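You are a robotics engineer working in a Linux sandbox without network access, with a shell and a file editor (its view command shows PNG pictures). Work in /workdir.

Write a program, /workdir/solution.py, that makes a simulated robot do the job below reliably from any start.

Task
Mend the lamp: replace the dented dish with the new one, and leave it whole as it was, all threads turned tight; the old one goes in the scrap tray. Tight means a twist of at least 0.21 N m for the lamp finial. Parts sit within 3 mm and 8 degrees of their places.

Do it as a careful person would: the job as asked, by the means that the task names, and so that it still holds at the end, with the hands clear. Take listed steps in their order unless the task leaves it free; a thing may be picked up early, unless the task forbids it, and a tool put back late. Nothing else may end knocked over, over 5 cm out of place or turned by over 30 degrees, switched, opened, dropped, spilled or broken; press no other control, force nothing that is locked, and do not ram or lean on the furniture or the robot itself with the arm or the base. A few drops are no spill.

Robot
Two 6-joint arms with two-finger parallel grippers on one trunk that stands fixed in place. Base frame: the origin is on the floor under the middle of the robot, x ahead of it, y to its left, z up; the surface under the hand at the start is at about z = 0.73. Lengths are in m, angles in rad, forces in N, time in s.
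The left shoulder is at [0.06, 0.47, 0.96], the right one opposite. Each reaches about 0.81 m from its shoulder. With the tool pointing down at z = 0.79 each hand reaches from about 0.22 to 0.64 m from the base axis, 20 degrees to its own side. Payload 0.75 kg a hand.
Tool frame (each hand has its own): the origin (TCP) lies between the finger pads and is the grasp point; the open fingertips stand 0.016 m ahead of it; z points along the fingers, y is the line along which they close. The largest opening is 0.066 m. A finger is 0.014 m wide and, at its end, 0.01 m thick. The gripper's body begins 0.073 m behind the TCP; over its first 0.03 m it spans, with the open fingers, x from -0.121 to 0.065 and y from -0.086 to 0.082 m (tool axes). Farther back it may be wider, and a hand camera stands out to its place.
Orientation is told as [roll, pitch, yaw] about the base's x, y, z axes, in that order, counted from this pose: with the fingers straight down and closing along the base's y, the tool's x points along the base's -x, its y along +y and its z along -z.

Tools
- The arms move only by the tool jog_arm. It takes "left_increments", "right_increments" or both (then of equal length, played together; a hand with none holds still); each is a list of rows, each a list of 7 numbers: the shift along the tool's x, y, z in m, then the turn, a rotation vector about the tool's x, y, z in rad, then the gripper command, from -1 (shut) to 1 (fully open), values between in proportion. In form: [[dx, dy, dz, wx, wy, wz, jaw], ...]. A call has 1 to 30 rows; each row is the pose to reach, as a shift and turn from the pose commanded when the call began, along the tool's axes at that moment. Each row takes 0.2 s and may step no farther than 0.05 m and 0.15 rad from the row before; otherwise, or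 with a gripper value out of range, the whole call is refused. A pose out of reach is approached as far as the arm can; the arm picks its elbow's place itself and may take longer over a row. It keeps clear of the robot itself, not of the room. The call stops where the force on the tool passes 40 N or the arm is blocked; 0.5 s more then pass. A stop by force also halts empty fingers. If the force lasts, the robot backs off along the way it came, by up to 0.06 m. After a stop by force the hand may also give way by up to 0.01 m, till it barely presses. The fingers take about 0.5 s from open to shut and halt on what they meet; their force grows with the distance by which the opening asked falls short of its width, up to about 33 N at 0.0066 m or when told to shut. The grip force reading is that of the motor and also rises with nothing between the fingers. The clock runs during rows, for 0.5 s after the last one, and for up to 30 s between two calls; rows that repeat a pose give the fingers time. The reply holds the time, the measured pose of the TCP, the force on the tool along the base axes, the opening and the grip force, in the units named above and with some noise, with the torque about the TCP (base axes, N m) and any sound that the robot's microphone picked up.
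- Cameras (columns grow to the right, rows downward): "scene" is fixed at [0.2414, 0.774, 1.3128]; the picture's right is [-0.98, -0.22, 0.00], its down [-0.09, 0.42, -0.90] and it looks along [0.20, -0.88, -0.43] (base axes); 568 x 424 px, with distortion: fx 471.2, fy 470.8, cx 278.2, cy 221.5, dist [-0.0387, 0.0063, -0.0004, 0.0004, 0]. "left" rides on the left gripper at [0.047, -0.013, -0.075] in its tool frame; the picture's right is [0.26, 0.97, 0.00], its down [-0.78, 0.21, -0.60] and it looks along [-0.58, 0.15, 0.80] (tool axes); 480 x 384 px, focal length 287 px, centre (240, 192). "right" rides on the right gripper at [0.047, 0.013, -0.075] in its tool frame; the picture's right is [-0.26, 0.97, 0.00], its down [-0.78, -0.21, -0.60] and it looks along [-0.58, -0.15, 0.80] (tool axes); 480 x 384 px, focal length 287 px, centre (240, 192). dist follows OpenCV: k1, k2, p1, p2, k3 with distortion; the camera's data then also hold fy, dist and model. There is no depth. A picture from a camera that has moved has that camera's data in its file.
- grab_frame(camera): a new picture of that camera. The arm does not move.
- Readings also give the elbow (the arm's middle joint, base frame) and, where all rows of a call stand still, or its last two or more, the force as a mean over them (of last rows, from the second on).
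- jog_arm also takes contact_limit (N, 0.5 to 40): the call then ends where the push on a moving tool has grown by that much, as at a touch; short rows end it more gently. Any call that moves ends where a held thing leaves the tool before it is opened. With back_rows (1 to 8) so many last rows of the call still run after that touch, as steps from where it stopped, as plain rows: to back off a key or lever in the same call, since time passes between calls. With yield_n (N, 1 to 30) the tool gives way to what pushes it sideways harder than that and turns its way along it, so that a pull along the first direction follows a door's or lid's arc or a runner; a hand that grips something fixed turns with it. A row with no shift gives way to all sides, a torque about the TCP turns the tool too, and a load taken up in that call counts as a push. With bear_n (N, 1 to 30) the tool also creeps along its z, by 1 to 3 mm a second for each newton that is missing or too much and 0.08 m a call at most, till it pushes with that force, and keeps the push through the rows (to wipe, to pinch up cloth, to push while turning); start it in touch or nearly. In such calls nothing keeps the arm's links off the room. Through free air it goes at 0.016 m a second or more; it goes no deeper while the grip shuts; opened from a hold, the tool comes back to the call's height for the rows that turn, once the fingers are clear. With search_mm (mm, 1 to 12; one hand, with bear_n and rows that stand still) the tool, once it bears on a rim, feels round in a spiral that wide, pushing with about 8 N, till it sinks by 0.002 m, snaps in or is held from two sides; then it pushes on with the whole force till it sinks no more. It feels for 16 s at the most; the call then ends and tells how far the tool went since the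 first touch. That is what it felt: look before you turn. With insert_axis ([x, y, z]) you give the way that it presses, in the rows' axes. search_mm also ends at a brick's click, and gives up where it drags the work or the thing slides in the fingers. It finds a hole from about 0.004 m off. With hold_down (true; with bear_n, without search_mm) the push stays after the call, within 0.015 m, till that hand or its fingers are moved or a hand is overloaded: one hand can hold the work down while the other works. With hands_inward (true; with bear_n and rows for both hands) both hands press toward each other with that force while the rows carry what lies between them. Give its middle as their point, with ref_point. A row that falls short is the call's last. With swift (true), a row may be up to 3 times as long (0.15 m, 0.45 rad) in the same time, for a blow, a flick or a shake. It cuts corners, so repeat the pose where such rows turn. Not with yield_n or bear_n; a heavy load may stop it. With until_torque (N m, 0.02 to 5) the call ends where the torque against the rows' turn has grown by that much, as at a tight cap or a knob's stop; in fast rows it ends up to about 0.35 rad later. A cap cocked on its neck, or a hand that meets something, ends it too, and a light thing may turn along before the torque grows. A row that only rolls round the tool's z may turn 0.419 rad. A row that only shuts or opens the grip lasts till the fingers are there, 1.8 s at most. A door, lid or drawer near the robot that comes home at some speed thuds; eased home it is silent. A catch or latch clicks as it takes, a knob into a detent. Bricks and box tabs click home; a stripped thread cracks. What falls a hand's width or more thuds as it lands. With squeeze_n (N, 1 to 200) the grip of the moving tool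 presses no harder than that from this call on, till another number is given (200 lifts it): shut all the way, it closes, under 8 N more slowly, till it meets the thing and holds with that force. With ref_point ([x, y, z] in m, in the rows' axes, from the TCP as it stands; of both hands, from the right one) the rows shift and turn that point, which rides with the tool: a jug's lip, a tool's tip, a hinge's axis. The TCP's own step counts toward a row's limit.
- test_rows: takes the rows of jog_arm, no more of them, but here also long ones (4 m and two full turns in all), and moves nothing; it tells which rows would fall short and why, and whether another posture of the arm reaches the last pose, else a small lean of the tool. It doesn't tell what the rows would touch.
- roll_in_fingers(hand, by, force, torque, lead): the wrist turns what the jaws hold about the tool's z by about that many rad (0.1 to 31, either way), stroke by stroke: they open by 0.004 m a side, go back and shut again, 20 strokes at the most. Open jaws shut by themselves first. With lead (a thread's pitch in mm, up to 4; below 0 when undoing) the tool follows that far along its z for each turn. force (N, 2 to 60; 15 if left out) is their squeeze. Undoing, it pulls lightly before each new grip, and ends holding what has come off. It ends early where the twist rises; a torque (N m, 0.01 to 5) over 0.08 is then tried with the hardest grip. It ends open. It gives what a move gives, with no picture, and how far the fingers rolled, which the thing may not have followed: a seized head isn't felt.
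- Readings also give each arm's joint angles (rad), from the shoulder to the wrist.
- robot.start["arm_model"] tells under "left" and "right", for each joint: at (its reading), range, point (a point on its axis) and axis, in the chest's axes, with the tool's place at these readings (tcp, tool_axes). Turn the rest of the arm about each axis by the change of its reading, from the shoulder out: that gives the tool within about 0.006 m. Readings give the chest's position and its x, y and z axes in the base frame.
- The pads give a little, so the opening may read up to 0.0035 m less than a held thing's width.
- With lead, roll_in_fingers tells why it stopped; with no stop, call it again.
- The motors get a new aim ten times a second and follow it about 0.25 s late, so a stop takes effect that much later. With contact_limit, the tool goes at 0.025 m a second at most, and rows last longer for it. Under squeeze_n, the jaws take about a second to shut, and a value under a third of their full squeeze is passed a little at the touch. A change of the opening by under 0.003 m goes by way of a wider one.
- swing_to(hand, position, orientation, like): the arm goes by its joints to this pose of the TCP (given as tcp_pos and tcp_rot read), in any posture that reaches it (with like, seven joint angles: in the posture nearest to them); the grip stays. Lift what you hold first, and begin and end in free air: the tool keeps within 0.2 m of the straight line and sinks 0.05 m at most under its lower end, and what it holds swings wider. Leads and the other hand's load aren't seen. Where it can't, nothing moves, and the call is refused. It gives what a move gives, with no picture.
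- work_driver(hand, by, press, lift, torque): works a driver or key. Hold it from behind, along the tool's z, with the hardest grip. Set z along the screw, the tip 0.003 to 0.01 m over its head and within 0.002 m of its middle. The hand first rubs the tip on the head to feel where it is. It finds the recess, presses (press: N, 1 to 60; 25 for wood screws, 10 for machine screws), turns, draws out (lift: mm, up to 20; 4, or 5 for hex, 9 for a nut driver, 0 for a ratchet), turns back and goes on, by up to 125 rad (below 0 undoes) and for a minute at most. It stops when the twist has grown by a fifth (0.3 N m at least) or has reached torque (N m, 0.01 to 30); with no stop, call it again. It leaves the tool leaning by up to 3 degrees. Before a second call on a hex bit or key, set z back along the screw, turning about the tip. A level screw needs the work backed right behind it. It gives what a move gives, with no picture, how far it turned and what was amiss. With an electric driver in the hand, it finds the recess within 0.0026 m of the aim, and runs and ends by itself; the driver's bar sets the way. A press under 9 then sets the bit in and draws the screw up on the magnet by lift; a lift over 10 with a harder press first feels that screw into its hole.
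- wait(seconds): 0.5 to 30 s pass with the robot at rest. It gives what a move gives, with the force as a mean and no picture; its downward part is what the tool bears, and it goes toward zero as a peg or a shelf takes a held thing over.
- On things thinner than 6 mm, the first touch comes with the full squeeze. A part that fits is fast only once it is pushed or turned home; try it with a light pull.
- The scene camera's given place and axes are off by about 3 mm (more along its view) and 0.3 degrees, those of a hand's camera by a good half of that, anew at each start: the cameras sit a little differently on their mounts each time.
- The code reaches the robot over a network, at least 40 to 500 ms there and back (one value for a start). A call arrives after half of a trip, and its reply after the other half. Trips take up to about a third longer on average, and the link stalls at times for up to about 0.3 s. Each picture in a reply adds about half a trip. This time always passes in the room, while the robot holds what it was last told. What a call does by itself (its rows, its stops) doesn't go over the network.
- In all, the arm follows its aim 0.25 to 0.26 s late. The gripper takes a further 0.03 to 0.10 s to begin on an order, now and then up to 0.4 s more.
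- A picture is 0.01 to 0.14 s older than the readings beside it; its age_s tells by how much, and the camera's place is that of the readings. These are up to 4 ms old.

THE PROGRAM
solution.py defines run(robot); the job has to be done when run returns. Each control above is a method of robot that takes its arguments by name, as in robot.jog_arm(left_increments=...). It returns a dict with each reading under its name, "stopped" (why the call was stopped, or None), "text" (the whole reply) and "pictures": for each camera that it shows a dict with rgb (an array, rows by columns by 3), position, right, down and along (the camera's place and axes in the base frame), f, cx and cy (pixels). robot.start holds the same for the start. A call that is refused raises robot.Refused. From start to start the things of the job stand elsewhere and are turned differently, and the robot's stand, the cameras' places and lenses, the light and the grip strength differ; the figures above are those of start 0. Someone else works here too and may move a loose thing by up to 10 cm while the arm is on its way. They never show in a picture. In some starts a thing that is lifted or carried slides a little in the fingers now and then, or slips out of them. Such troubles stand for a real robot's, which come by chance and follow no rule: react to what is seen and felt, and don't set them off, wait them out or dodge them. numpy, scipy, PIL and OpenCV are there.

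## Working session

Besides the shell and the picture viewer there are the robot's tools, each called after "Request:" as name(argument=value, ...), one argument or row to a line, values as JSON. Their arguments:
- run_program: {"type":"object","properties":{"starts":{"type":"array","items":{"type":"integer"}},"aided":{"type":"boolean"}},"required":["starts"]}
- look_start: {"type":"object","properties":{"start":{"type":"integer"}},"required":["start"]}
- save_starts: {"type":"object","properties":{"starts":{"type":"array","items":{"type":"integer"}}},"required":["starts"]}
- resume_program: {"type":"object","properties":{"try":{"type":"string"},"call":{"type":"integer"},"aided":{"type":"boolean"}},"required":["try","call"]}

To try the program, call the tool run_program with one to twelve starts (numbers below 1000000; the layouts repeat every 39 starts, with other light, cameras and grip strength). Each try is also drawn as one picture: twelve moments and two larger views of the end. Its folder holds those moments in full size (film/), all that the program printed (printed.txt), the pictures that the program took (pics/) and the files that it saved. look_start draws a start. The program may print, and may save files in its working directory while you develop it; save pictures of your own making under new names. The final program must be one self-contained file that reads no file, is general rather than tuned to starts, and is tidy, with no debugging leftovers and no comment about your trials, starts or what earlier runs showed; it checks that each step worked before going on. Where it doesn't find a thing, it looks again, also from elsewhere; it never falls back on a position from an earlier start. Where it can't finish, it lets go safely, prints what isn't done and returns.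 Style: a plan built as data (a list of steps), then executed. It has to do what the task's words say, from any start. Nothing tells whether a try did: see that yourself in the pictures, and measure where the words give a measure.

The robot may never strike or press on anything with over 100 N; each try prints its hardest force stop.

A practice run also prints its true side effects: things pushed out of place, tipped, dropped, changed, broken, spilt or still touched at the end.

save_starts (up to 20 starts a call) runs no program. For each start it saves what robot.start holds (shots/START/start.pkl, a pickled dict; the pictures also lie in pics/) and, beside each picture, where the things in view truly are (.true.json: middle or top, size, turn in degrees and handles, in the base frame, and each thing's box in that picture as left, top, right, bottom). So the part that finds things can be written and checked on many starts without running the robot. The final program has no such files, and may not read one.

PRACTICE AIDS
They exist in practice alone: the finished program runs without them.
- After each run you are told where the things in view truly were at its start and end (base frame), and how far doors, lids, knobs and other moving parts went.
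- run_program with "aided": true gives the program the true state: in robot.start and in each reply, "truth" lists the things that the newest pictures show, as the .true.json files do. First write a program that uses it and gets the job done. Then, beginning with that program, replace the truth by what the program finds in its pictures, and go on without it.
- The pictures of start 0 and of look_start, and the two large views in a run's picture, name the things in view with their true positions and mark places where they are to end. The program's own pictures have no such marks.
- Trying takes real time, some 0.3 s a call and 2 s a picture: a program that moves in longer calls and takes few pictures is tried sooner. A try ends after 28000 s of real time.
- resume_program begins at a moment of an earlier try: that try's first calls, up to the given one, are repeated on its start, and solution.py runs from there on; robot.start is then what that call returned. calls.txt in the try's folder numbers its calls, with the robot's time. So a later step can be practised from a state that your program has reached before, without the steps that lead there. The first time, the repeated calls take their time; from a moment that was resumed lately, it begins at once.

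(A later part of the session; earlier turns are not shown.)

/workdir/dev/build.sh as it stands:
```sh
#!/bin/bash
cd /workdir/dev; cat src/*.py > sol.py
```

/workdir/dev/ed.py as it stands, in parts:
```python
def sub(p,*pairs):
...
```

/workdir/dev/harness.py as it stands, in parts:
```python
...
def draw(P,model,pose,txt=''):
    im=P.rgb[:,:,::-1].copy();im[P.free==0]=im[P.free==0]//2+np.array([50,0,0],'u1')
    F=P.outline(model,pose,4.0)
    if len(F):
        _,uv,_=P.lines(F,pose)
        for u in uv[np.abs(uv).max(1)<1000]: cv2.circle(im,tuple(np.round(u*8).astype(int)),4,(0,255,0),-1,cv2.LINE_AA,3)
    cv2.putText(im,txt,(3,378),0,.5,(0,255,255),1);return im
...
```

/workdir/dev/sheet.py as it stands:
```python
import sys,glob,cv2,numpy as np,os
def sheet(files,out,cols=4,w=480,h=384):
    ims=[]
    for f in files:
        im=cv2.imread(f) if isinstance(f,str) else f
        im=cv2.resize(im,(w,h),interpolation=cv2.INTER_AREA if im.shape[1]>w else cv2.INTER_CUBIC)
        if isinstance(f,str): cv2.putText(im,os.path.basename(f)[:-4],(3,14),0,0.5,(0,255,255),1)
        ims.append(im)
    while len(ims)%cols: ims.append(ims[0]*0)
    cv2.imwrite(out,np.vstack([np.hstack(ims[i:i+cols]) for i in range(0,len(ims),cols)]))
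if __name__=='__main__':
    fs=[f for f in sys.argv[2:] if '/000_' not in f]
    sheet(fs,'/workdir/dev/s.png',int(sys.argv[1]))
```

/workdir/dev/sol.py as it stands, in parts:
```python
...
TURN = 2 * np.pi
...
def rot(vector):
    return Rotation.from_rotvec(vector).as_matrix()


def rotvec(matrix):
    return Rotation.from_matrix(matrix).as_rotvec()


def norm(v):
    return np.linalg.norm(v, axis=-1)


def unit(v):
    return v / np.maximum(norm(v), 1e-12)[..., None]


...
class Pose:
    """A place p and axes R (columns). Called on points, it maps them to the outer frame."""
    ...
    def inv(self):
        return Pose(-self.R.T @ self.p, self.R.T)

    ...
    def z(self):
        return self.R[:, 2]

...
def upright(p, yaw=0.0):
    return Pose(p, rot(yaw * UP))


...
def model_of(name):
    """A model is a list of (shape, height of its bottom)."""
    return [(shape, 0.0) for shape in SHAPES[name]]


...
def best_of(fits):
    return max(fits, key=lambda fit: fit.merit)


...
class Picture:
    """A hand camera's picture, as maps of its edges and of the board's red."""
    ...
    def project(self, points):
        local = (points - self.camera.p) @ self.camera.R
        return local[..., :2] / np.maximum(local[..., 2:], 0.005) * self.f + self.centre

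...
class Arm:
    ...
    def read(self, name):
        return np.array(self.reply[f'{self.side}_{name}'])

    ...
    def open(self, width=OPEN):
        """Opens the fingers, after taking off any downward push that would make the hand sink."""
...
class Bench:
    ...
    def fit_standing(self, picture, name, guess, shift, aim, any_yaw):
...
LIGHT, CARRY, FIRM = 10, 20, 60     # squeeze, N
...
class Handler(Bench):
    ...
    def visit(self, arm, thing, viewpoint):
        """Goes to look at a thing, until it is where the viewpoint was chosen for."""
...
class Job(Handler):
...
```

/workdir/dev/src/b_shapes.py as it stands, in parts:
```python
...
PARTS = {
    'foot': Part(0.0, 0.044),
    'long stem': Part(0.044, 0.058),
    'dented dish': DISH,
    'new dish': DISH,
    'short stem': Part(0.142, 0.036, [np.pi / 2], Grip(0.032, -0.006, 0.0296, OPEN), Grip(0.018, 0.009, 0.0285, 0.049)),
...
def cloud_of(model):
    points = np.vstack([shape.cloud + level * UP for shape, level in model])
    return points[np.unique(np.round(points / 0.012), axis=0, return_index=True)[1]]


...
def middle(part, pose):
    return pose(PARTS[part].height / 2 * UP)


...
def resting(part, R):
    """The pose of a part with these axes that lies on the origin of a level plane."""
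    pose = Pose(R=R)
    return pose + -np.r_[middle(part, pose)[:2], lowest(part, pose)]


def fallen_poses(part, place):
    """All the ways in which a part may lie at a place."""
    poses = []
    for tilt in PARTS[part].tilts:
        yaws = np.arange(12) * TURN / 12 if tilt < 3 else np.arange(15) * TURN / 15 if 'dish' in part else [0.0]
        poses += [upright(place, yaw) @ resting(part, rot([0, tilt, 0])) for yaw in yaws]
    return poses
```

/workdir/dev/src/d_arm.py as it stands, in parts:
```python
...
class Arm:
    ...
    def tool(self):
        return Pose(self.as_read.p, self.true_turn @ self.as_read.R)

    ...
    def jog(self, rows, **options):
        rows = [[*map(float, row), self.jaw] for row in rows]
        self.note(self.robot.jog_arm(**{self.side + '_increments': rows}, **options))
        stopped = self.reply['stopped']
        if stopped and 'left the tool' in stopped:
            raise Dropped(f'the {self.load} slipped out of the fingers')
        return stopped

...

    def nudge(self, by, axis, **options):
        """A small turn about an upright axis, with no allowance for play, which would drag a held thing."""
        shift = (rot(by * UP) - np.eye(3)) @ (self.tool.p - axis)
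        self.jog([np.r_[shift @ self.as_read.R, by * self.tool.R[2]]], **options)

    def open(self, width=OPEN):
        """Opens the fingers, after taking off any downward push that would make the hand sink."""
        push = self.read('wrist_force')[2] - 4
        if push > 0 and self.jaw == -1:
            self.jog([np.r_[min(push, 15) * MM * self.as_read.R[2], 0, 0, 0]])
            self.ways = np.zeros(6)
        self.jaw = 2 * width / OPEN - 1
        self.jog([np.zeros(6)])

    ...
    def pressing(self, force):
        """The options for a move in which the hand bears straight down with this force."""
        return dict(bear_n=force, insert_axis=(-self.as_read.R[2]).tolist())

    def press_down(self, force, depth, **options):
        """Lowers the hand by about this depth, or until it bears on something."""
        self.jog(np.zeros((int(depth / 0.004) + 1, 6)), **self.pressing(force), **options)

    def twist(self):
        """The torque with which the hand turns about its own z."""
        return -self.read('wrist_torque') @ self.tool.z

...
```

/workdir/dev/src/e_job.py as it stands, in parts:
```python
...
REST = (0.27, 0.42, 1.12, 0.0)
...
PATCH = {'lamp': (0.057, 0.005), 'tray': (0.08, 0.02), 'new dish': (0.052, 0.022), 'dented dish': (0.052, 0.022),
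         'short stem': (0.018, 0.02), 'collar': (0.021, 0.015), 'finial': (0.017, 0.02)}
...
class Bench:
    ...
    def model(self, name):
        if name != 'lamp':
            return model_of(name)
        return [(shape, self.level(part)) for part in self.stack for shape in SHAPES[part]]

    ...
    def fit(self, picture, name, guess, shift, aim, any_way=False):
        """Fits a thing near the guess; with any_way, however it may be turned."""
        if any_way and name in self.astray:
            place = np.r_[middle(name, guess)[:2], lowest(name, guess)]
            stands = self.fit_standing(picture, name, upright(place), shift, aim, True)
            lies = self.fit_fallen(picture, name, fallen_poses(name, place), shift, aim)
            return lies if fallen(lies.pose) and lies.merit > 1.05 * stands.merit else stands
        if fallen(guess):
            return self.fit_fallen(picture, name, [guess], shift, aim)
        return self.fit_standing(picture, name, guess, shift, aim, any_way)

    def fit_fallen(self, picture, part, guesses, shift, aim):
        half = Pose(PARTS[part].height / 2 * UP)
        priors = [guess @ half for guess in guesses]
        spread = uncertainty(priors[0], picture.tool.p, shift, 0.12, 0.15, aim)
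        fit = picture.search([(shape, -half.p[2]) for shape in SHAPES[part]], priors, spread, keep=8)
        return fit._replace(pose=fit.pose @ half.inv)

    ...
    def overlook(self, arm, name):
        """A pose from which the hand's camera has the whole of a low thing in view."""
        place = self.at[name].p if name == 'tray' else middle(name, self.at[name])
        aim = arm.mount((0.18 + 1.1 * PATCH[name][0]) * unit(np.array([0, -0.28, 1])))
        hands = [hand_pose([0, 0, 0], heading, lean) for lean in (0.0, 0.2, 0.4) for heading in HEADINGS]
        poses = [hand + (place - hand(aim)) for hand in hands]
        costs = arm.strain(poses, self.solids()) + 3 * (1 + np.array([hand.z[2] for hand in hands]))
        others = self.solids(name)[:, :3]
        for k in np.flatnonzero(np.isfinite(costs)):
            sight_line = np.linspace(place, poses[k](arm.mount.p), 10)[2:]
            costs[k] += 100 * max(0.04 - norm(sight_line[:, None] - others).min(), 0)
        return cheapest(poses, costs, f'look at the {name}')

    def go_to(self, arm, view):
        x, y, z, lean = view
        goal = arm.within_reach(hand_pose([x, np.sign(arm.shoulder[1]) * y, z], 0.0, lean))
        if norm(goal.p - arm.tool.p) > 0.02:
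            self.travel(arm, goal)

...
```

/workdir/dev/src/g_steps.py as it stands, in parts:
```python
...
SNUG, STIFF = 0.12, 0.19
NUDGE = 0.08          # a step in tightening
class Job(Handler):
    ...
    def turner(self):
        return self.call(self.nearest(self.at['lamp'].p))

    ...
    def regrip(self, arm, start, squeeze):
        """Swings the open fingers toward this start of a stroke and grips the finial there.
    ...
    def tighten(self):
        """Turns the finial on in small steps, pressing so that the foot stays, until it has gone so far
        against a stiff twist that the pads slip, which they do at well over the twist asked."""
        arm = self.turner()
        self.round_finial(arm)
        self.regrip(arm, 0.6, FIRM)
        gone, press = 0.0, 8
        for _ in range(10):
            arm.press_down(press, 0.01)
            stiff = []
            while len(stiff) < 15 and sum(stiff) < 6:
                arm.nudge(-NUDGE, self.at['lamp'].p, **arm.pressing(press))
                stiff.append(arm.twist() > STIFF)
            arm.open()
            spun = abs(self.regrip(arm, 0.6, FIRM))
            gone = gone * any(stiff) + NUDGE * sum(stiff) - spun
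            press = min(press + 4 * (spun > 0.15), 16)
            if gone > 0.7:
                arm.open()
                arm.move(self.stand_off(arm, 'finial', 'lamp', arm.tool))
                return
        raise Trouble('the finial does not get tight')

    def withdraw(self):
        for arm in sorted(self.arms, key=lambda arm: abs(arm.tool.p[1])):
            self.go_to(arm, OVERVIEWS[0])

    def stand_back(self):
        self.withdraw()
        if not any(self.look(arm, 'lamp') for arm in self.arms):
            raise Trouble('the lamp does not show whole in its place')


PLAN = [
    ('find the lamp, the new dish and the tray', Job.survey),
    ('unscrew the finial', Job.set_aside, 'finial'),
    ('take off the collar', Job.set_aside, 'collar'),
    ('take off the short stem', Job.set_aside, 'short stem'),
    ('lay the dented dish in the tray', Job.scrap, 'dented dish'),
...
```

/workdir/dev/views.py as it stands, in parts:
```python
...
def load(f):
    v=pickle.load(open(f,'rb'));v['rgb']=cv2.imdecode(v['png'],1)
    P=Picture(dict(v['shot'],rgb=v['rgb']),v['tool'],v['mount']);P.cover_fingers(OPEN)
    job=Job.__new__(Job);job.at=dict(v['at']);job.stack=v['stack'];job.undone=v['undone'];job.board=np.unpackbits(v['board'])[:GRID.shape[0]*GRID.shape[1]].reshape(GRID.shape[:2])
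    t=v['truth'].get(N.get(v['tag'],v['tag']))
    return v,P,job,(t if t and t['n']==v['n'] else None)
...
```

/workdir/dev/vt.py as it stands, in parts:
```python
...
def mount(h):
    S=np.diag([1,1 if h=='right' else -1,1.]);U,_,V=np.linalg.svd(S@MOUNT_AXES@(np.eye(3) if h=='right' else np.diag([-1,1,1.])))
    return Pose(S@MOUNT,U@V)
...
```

View /workdir/runs/032_start10/film.png

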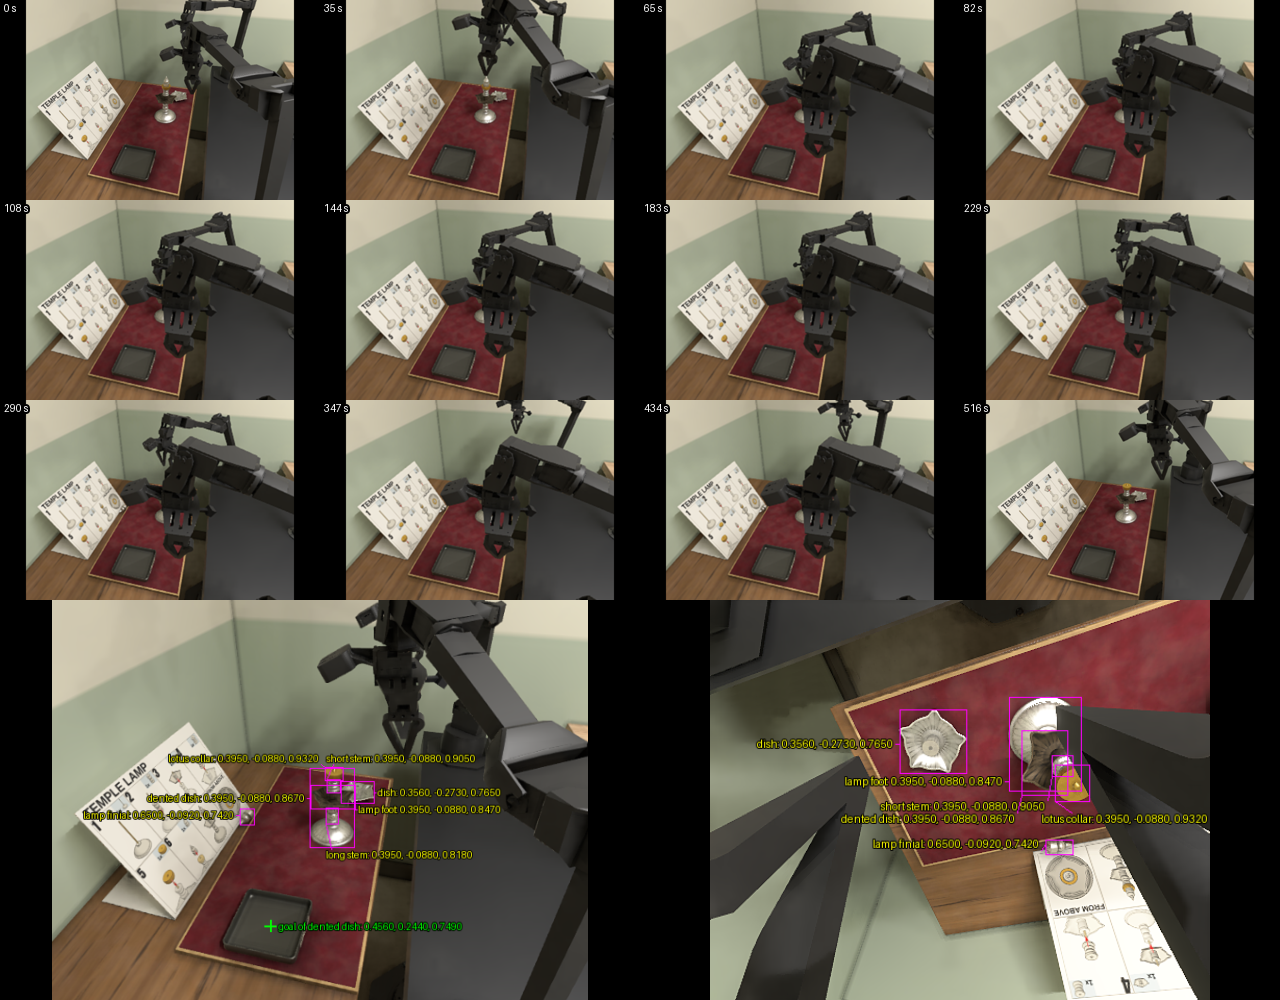

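View /workdir/runs/032_start0/film.png

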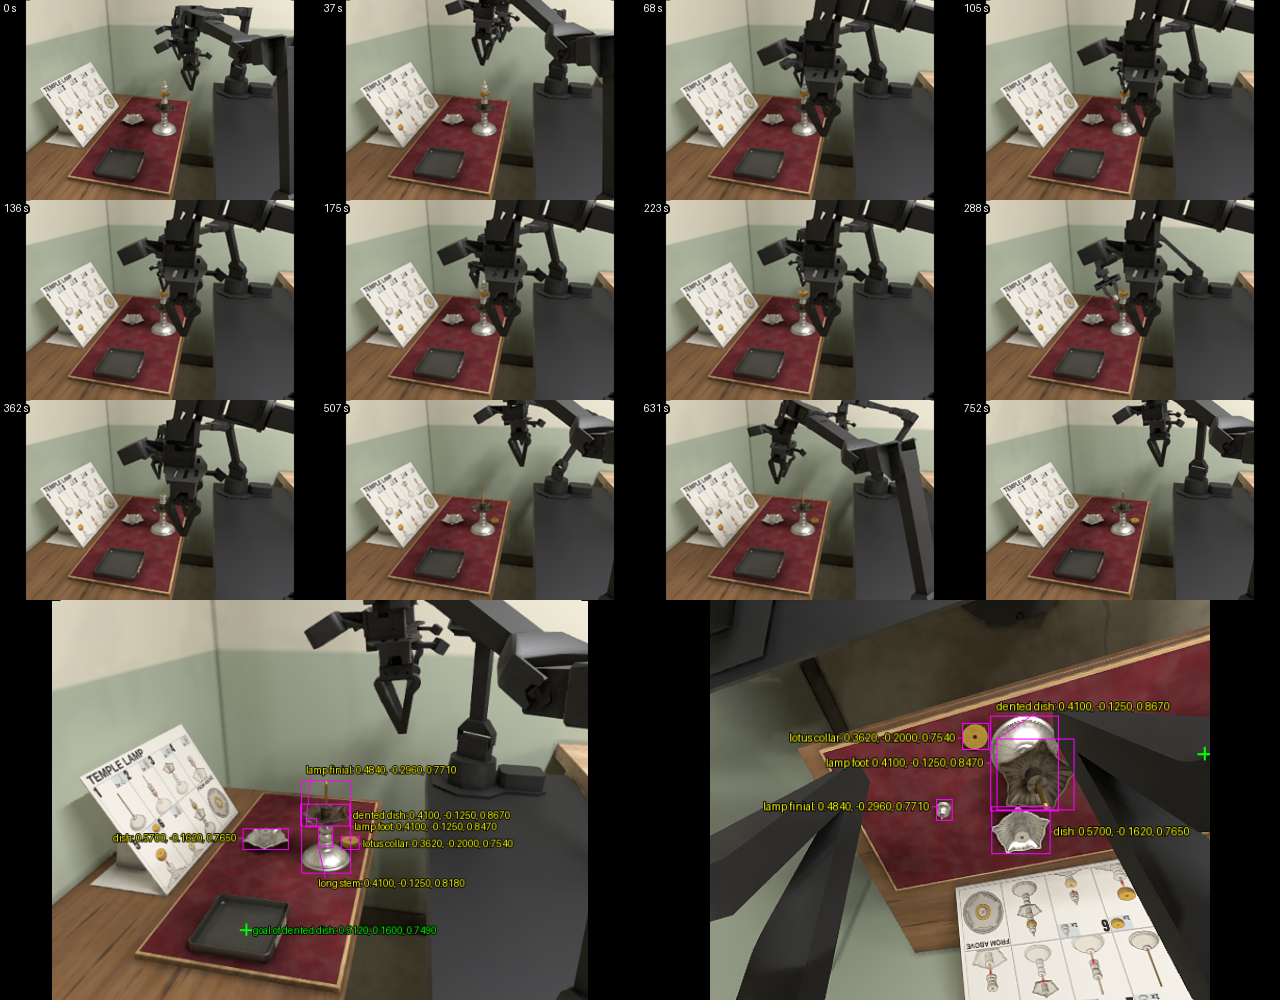

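```bash
cd /workdir; ls runs/032_start3/fits | grep -E "^12[6-9]|^13[0-9]"; python - <<'EOF'
import pickle
LOG,F=pickle.load(open('runs/032_start3/log.pkl','rb'))
for n,k,kw,r in LOG:
    if k=='grab_frame' and n>120:
        print(n,[ (t['centre'],t['tilt']) for t in r.get('truth',[]) if t['name']=='lotus collar'])
EOF
awk '$1>=128 && $1<=142' runs/032_start3/dev.txt | cut -c1-150; python dev/sheet.py 2 runs/032_start3/fits/128_* runs/032_start0/fits/147_*; echo; awk '$1>=428 && $1<=470' runs/032_start11/dev.txt | cut -c1-150; echo;  awk '$1>=285 && $1<=320' runs/032_start12/dev.txt | cut -c1-150
```

```text
126_062_collar.jpg
126_063_collar.jpg
126_064_collar.jpg
126_065_collar.jpg
128_066_collar.jpg
128_067_collar.jpg
135_068_foot+foot+longs+dented.jpg
135_069_foot+foot+longs+dented+short.jpg
123 [([0.307, -0.16, 0.754], 180)]
124 [([0.307, -0.16, 0.754], 180)]
126 [([0.307, -0.16, 0.754], 180)]
128 [([0.307, -0.16, 0.754], 180)]
135 [([0.307, -0.16, 0.754], 180)]
142 [([0.307, -0.16, 0.754], 180)]
149 [([0.307, -0.16, 0.754], 180)]
156 [([0.307, -0.16, 0.754], 180)]
163 [([0.307, -0.16, 0.754], 180)]
128   288   fit collar 0.50 116 d [-4.   8.9 -4.1] [0.8 1.7 0.1] 0.5s
128   288   fit collar 0.62 83 d [-10.7   6.4 -12.2] [ 0.1  4.9 19.5] 1.8s
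128   288  seen r collar [ 292.  -152.4  752.9] err [-15.    7.6   7.9] E [2.9 2.6 0. ]
128   288 >> stand_up collar
128   288 PRINT Could not take off the collar: there is no way to get at the collar
128   288 ===== take off the collar
128   288 >> recover
133   295 >> review_top short stem
134   302 >> check_top right short stem
135   302   fit foot+foot+longs+dented 0.59 295 d [ 0.9  0.3 -0.2] [ 0.1 -0.8 -0.1] 1.2s
135   302   fit foot+foot+longs+dented+short 0.71 345 d [-0.4  0.2  0. ] [ 0.1 -0.1  0. ] 0.9s
135   302  seen r lamp [ 365.7 -100.   743.7] err [ 1.7  1.  -1.8] E [2.5 2.3 0. ]
135   302 >> stand_up collar
135   302 PRINT Could not take off the collar: there is no way to get at the collar
135   302 ===== take off the collar
135   302 >> recover
140   309 >> review_top short stem
141   312 >> check_top right short stem
142   312   fit foot+foot+longs+dented 0.59 310 d [ 2.   0.  -0.3] [-0.  -0.9 -0. ] 0.3s
142   312   fit foot+foot+longs+dented+short 0.70 364 d [ 0.3  0.1 -0.1] [ 0.  -0.   0.1] 0.4s
142   312  seen r lamp [365.8 -99.9 743.6] err [ 1.8  1.1 -1.9] E [2.5 2.3 0. ]
142   312 >> stand_up collar
142   312 PRINT Could not take off the collar: there is no way to get at the collar
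142   312 ===== take off the collar
142   312 >> recover

428  1051   fit finial 0.73 177 d [-1.  -0.6 -0.3] [ 0.1  0.5 -0. ] 0.3s
428  1051  seen l finial [315.  207.  747.2] err [ -4.  -10.    2.2] E [ 0.1  1.5 -0. ]
430  1054   fit finial 0.73 271 d [-0.7  0.7 -1. ] [0.1 0.2 0. ] 0.3s
430  1054  seen l finial [314.4 207.7 746.1] err [-4.6 -9.3  1.1] E [ 0.   1.3 -0. ]
435  1065 STOP stopped in row 10 (left hand): the held thing left the tool; the commanded pose is now the measured one
435  1065 PRINT Could not screw on the finial: the finial slipped out of the fingers
435  1065 ===== screw on the finial
435  1065 >> recover
440  1072 >> review_top finial
441  1079 >> check_top left finial
442  1079   fit foot+foot+longs+dented+short+collar 0.71 282 d [ 2.  -0.5 -0.5] [-0.1 -0.3  0.1] 0.4s
442  1079   fit foot+foot+longs+dented+short+collar+finial 0.44 420 d [ 2.1 -0.4 -0.1] [-0.1 -0.3  0.1] 0.6s
442  1079  seen l lamp [442.3  29.4 746.7] err [-0.7 -6.6  1.2] E [-0.3  1.9 -0. ]
442  1079 >> find left finial
445  1084   fit finial 0.56 69 d [-1.2 -1.2 -0.3] [-0.1  0.3 -0.1] 0.1s
445  1084   fit finial 0.23 65 d [-12.1 -10.6  -7.1] [-0.3  1.3 -1. ] 0.1s
445  1084  seen l finial [320.8 204.6 745.1] err [  2.8 -11.4   0.1] E [-0.2  1.6 -0. ]
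445  1084 >> inspect left finial
447  1091   fit finial 0.68 148 d [-2.8  5.4  0.4] [-0.3 -0.3  0. ] 0.1s
447  1091  seen l finial [317.4 210.7 745.3] err [-0.6 -5.3  0.3] E [ 0.1  1.9 -0. ]
447  1091 >> stand_up finial
447  1091 >> pick left finial
449  1098   fit finial 0.71 177 d [-4.4 -4.1  1.7] [-0.1  0.5 -0. ] 0.2s
449  1098  seen l finial [313.8 206.8 747.2] err [-4.2 -9.2  2.2] E [ 0.2  1.4 -0. ]
451  1102   fit finial 0.72 282 d [-0.7  0.6 -1.2] [0.3 0.3 0. ] 0.4s
451  1102  seen l finial [313.1 207.3 746. ] err [-4.9 -8.7  1. ] E [-0.1  1.1 -0. ]
455  1109   fit finial 0.63 274 d [-0.5 -0.  -1.7] [ 0.2  0.2 -0. ] 0.3s
455  1109   fit finial 0.63 276 d [-0.5 -0.  -1.8] [ 0.1  0.3 -0.4] 0.2s
455  1109 >> onto_thread left
457  1116   fit finial 0.58 275 d [ 0.2  0.1 -0.5] [-0.   0.6  0. ] 0.2s
457  1116   fit finial 0.58 273 d [ 0.2  0.1 -0.5] [-0.1  0.7  0.2] 0.2s
457  1116   fit foot+foot+longs+dented+short+collar 0.66 342 d [-1.7 -0.2  1.2] [0.1 0.2 0. ] 0.4s
457  1116  seen l lamp [441.6  28.9 747.9] err [-1.4 -7.1  2.4] E [-0.3  1.7 -0. ]
457  1116  off_tip finial [-10.   -0.9  30.7] true [-9.  -2.  30.5]
467  1134   fit finial 0.55 273 d [ 0.1  0.1 -0.3] [ 0.5 -0.2 -0.1] 0.3s
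467  1134   fit finial 0.55 271 d [ 0.2  0.1 -0.2] [ 0.5 -0.3 -1. ] 0.3s
467  1134   fit foot+foot+longs+dented+short+collar 0.68 399 d [ 1.4 -1.3 -0.3] [-0.3 -0.2 -0.3] 0.7s
467  1134  seen l lamp [442.2  28.9 747.6] err [-1.8 -6.1  2.1] E [-0.   1.9 -0. ]
467  1134  off_tip finial [ 0.2  0.2 -2. ] true [ 0.   0.  -1.5]
469  1141   fit finial 0.57 274 d [-0.   0.4  0.6] [-0.3 -0.2 -0. ] 0.2s
469  1141   fit finial 0.57 274 d [-0.   0.4  0.7] [-0.4 -0.3 -0.5] 0.2s
469  1141   fit foot+foot+longs+dented+short+collar 0.69 399 d [ 3.6 -0.3 -2.4] [-0.5 -0.5  0.5] 0.5s
469  1141  seen l lamp [443.7  30.3 745.2] err [-0.3 -3.7 -0.3] E [ 0.4  2.4 -0. ]
469  1141  off_tip finial [-0.6 -0.2 -1.5] true [ 0.   0.  -1.5]

285   716 >> check_top right collar
286   716   fit foot+foot+longs+dented+short 0.51 432 d [ 1.2 -1.5  2. ] [-0.2 -0.4  0.2] 0.3s
286   716   fit foot+foot+longs+dented+short+collar 0.67 432 d [ 1.6 -1.4  1.8] [-0.2 -0.6  0.2] 0.3s
286   716  seen r lamp [ 451.7 -111.2  746.2] err [-1.3 -1.2  0.7] E [ 0.1  0.1 -0. ]
286   716 ===== screw on the finial
286   716 >> pick right finial
288   722   fit finial 0.71 184 d [ 0.3  0.3 -0.4] [ 0.2 -0.3 -0. ] 0.2s
288   722  seen r finial [ 331.7 -297.4  745.7] err [-1.3 -1.4  0.7] E [-0.1  0.3  0. ]
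290   726   fit finial 0.73 295 d [0.3 0.2 0.7] [ 0.2 -0.1 -0. ] 0.4s
290   726  seen r finial [ 332.  -297.3  746.4] err [-1.  -1.3  1.4] E [-0.2  0.3 -0. ]
293   733 PRINT Could not screw on the finial: the finial slipped out of the fingers
293   733 ===== screw on the finial
293   733 >> recover
298   739 >> review_top finial
299   745 >> check_top right finial
300   745   fit foot+foot+longs+dented+short+collar 0.69 266 d [-1.   0.4  0.3] [0.1 0.1 0. ] 0.4s
300   745   fit foot+foot+longs+dented+short+collar+finial 0.40 409 d [-0.8  0.5  0. ] [ 0.2 -0.   0. ] 0.4s
300   745  seen r lamp [ 451.  -111.7  746.4] err [-2.  -1.7  0.9] E [-0.  0. -0.]
300   745 >> find right finial
303   750   fit finial 0.59 66 d [ 3.3 -0.4  0.5] [-0.2  0.   0.4] 0.1s
303   750  seen r finial [ 328.4 -304.   745.1] err [-5.6 -6.   0.1] E [ 0.2  0.  -0. ]
303   750 >> inspect right finial
305   755   fit finial 0.72 149 d [4.3 4.9 0.7] [-0.  0.  0.] 0.1s
305   755  seen r finial [ 332.7 -299.   745.8] err [-1.3 -1.   0.8] E [ 0.2  0.  -0. ]
305   755 >> stand_up finial
305   755 >> pick right finial
307   760   fit finial 0.71 181 d [-0.2  0.2 -0.3] [-0.   0.1  0. ] 0.2s
307   760  seen r finial [ 332.6 -298.8  745.4] err [-1.4 -0.8  0.4] E [ 0.3 -0.1  0. ]
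309   763   fit finial 0.71 299 d [-0.1  0.2  0.9] [ 0.5 -0.3  0. ] 0.2s
309   763  seen r finial [ 332.5 -298.8  746.3] err [-1.5 -0.8  1.3] E [-0.2  0.3 -0. ]
312   768   fit finial 0.61 297 d [0.3 0.3 0.1] [-0.4 -0.1  0. ] 0.3s
312   768   fit finial 0.61 295 d [0.3 0.3 0. ] [-0.4 -0.1  0. ] 0.2s
312   768 >> onto_thread right
315   780   fit finial 0.67 297 d [-0.1 -0.2 -2.2] [-0.2  0.4  0. ] 0.4s
315   780   fit finial 0.68 297 d [-0.1 -0.2 -2.3] [-0.2  0.3  0. ] 0.4s
315   780   fit foot+foot+longs+dented+short+collar 0.84 252 d [ 2.   0.6 -0.3] [0.2 0.3 0. ] 0.4s
315   780  seen r lamp [ 454.2 -112.   746.2] err [ 1.2 -2.   0.7] E [-0.2 -0.2 -0. ]
315   780  off_tip finial [-19.9  -8.   26.4] true [-20.   -8.   25.5]
320   788   fit finial 0.68 290 d [-0.4  0.  -0.5] [0.1 0.8 0. ] 0.2s
320   788   fit finial 0.67 291 d [-0.4  0.  -0.5] [ 0.1  0.8 -0.1] 0.2s
320   788   fit foot+foot+longs+dented+short+collar 0.76 318 d [-0.2  0.  -0. ] [ 0.2  0.  -0. ] 0.3s
320   788  seen r lamp [ 454.1 -112.9  746.1] err [ 1.1 -2.9  0.6] E [-0.4 -0.3  0. ]
320   788  off_tip finial [-0.4  0.7 -1. ] true [ 0.  -1.  -1.5]
```

View /workdir/dev/s.png

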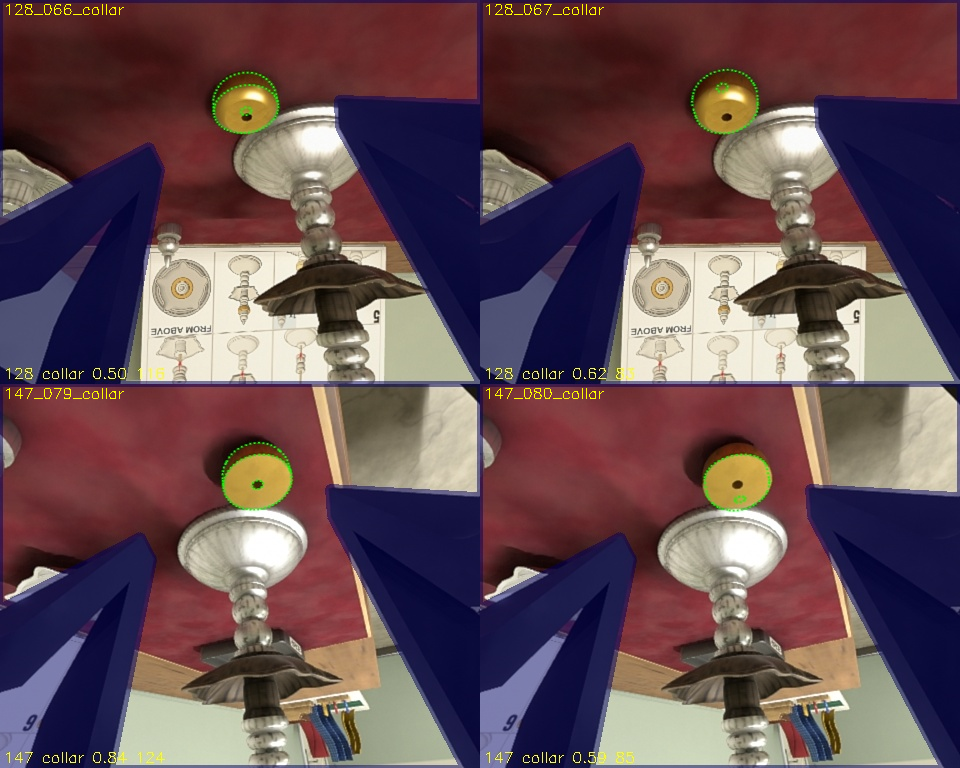

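```bash
cd /workdir/dev; cp -r src src_bak4; cat > /tmp/e1.py <<'EOF'
from ed import sub
sub('b_shapes.py',(("def fallen_poses(part, place):",None),'''def fallen_poses(part, place, tilt):
    """All the ways in which a part may lie at a place with this tilt."""
    count = 12 if tilt < 3 else 15 if 'dish' in part else 1
    return [upright(place, k * TURN / count) @ resting(part, rot([0, tilt, 0])) for k in range(count)]

'''))
sub('e_job.py',("""            lies = self.fit_fallen(picture, name, fallen_poses(name, place), shift, aim)
""","""            lies = best_of(self.fit_fallen(picture, name, fallen_poses(name, place, tilt), shift, aim)
                           for tilt in PARTS[name].tilts)
"""),
("""        \"\"\"A pose from which the hand's camera has the whole of a low thing in view.\"\"\"
        place = self.at[name].p if name == 'tray' else middle(name, self.at[name])
        aim = arm.mount((0.18 + 1.1 * PATCH[name][0]) * unit(np.array([0, -0.28, 1])))
""","""        \"\"\"A pose from which the hand's camera has the whole of a thing in view.\"\"\"
        cloud = self.at[name](cloud_of(self.model(name)))
        place = (cloud.min(0) + cloud.max(0)) / 2
        aim = arm.mount((0.18 + 0.9 * norm(cloud - place).max()) * unit(np.array([0, -0.28, 1])))
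"""))
sub('d_arm.py',(("    def nudge(self, by, axis, **options):","    def open(self"),'''    def nudge(self, by, axis, **options):
        """A small turn about the z of a pose in the tool frame. It makes no allowance for play,
        which would drag a held thing."""
        step = axis @ upright([0, 0, 0], by) @ axis.inv
        self.jog([np.r_[step.p, rotvec(step.R)]], **options)

'''))
sub('g_steps.py',(("        self.regrip(arm, 0.6, FIRM)\n        gone","            gone = gone"),'''        self.regrip(arm, 4 * NUDGE, FIRM)
        gone, press = 0.0, 8
        for _ in range(16):
            axis, stiff = arm.tool.inv @ self.at['lamp'], []
            arm.press_down(press, 0.01)
            while len(stiff) < 9 and sum(stiff) < 6:
                arm.nudge(-NUDGE, axis, **arm.pressing(press))
                stiff.append(arm.twist() > STIFF)
            arm.open()
            spun = abs(self.regrip(arm, 4 * NUDGE, FIRM))
'''),
(("    def withdraw(self):","PLAN = ["),'''    def stand_back(self):
        """Takes the hands away, one of them to where it sees the whole lamp."""
        arm = self.turner()
        self.visit(arm, 'lamp', lambda: self.overlook(arm, 'lamp'))

    def withdraw(self):
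        for arm in self.arms:
            self.go_to(arm, REST)


'''))
EOF
PYTHONPATH=. python /tmp/e1.py; bash build.sh; cd ..; cat dev/views.py; ls runs/032_start3/pics | head -3; ls runs/032_start3/pics | wc -l; ls runs/032_start3/state
```

```text
import sys,glob,pickle;sys.path.insert(0,'/workdir/dev')
import numpy as np,cv2,sol
from sol import *
N={'new dish':'dish','collar':'lotus collar','finial':'lamp finial'}
def load(f):
    v=pickle.load(open(f,'rb'));v['rgb']=cv2.imdecode(v['png'],1)
    P=Picture(dict(v['shot'],rgb=v['rgb']),v['tool'],v['mount']);P.cover_fingers(OPEN)
    job=Job.__new__(Job);job.at=dict(v['at']);job.stack=v['stack'];job.undone=v['undone'];job.board=np.unpackbits(v['board'])[:GRID.shape[0]*GRID.shape[1]].reshape(GRID.shape[:2])
    t=v['truth'].get(N.get(v['tag'],v['tag']))
    return v,P,job,(t if t and t['n']==v['n'] else None)
if __name__=='__main__':
    from sheet import sheet
    ims=[]
    for f in sorted(glob.glob(sys.argv[1])):
        v,P,job,t=load(f)
        if t and t['tilt']>20:
            uv=P.project(np.array([t['centre']]));im=v['rgb'][:,:,::-1].copy()
            if P.shows(uv)[0]:
                cv2.circle(im,tuple(uv[0].astype(int)),40,(0,255,0),1);cv2.putText(im,f[5:]+' '+v['tag'],(3,14),0,.5,(0,255,255),1);ims.append(im)
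    print(len(ims));sheet(ims[:12],'dev/s.png',4)
000_left.json
000_left.png
000_right.json
64
000.pkl
010.pkl
103.pkl
116.pkl
128.pkl
135.pkl
142.pkl
149.pkl
156.pkl
163.pkl
```

```bash
cd /workdir; ls runs/032_start3/pics | sed -n 50,64p; cat > dev/pic.py <<'EOF'
import sys,glob,pickle,json;sys.path.insert(0,'/workdir/dev')
import numpy as np,cv2,sol
from sol import *
np.set_printoptions(precision=1,suppress=True,linewidth=200)
C={}
def load_pic(run,n):
    if run not in C: C[run]=pickle.load(open(run+'/log.pkl','rb'))
    LOG,FITS=C[run];F=next(f for f in FITS if f['pic']==n)
    k=sum(1 for m,kind,_,_ in LOG if kind=='grab_frame' and m<=n)
    f=[x for x in sorted(glob.glob(run+'/pics/%03d_*.png'%n))]
    f=f[0];j=json.load(open(f[:-3]+'json'));rgb=cv2.imread(f)[:,:,::-1].copy()
    tool=Pose(*F['tool']);P=Picture(dict(rgb=rgb,f=j['f'],cx=j['cx'],cy=j['cy']),tool,tool.inv@Pose(*F['camera']));P.free=cv2.imdecode(F['free'],0)
    return P,F
EOF
cat > /tmp/t3.py <<'EOF'
import sys;sys.path.insert(0,'/workdir/dev')
from pic import *
import harness as H
from sheet import sheet
ims=[]
for run,n in [('runs/032_start3',128),('runs/032_start0',147),('runs/032_start3',126)]:
    P,F=load_pic(run,n);job=Job.__new__(Job);t=F['truth']['lotus collar'];print(t['centre'],t['tilt'])
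    place=np.r_[F['priors'][0][0][:2],.745];sh=[.02,.02,.006]
    fits=[job.fit_standing(P,'collar',upright(place),sh,.035,True)]+[job.fit_fallen(P,'collar',fallen_poses('collar',place,tl),sh,.035) for tl in PARTS['collar'].tilts]
    for f in fits:
        print('  s%.2f n%d r%.2f m%.1f tilt %.0f'%(f.score,f.count,f.on_red,f.merit,np.degrees(np.arccos(f.pose.z[2]))),(middle('collar',f.pose)-t['centre'])*1000)
        uv=P.project(f.pose.p).astype(int);im=H.draw(P,model_of('collar'),f.pose);im=np.pad(im,((60,60),(60,60),(0,0)))[uv[1]:uv[1]+120,uv[0]:uv[0]+120];ims.append(cv2.resize(im,None,fx=3,fy=3))
sheet(ims,'dev/s.png',3)
EOF
python /tmp/t3.py
```

```text
154_right.png
157_right.json
157_right.png
159_right.json
159_right.png
167_right.json
167_right.png
175_right.json
175_right.png
182_right.json
182_right.png
190_right.json
190_right.png
197_right.json
197_right.pngTraceback (most recent call last):
  File "/tmp/t3.py", line 7, in <module>
    P,F=load_pic(run,n);job=Job.__new__(Job);t=F['truth']['lotus collar'];print(t['centre'],t['tilt'])
        ~~~~~~~~^^^^^^^
  File "/workdir/dev/pic.py", line 11, in load_pic
    f=f[0];j=json.load(open(f[:-3]+'json'));rgb=cv2.imread(f)[:,:,::-1].copy()
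      ~^^^
IndexError: list index out of range
```

View /workdir/dev/s.png

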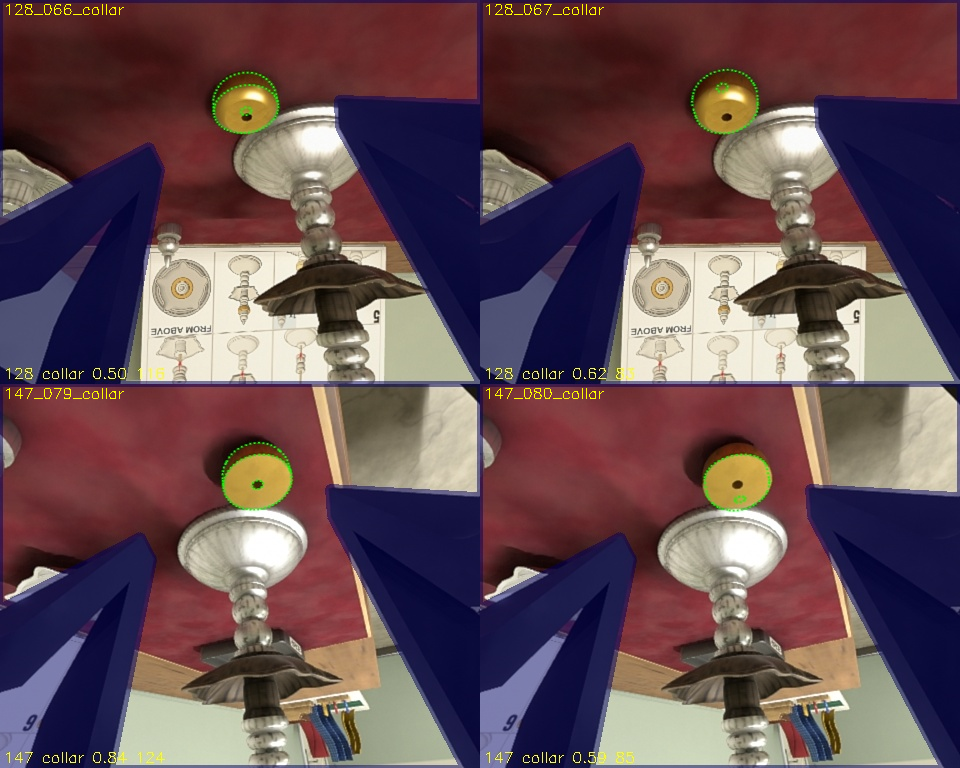

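```bash
cd /workdir; python - <<'EOF'
s=open('dev/pic.py').read()
s=s.replace("""    f=[x for x in sorted(glob.glob(run+'/pics/%03d_*.png'%n))]
    f=f[0];""","""    f=sorted([x for x in glob.glob(run+'/pics/*.png') if '/000_' not in x],key=lambda x:int(x.split('/')[-1].split('_')[0]))
    f=f[k-1];""")
open('dev/pic.py','w').write(s)
EOF
python /tmp/t3.py
```

```text
[0.307, -0.16, 0.754] 180
  s0.50 n119 r0.30 m49.3 tilt 2 [ 0.2 12.9 -6. ]
  s0.62 n83 r0.50 m60.0 tilt 95 [-6.6 10.6 -1.7]
  s0.61 n78 r0.17 m38.0 tilt 164 [ 16.9  18.  -12.3]
[0.366, -0.206, 0.754] 0
  s0.84 n124 r0.59 m112.3 tilt 1 [-7.   0.6 -2.4]
  s0.54 n80 r0.17 m32.5 tilt 93 [-2.4 43.  27.3]
  s0.63 n88 r0.49 m64.1 tilt 179 [-6.9  1.3  3.8]
[0.307, -0.16, 0.754] 180
  s0.66 n41 r0.58 m27.2 tilt 0 [ 6.8  2.6 -2.3]
  s0.61 n52 r0.00 m18.8 tilt 91 [-74.7   5.8   9.1]
  s0.74 n29 r0.65 m25.2 tilt 177 [ 7.1  2.6 -1.2]
```

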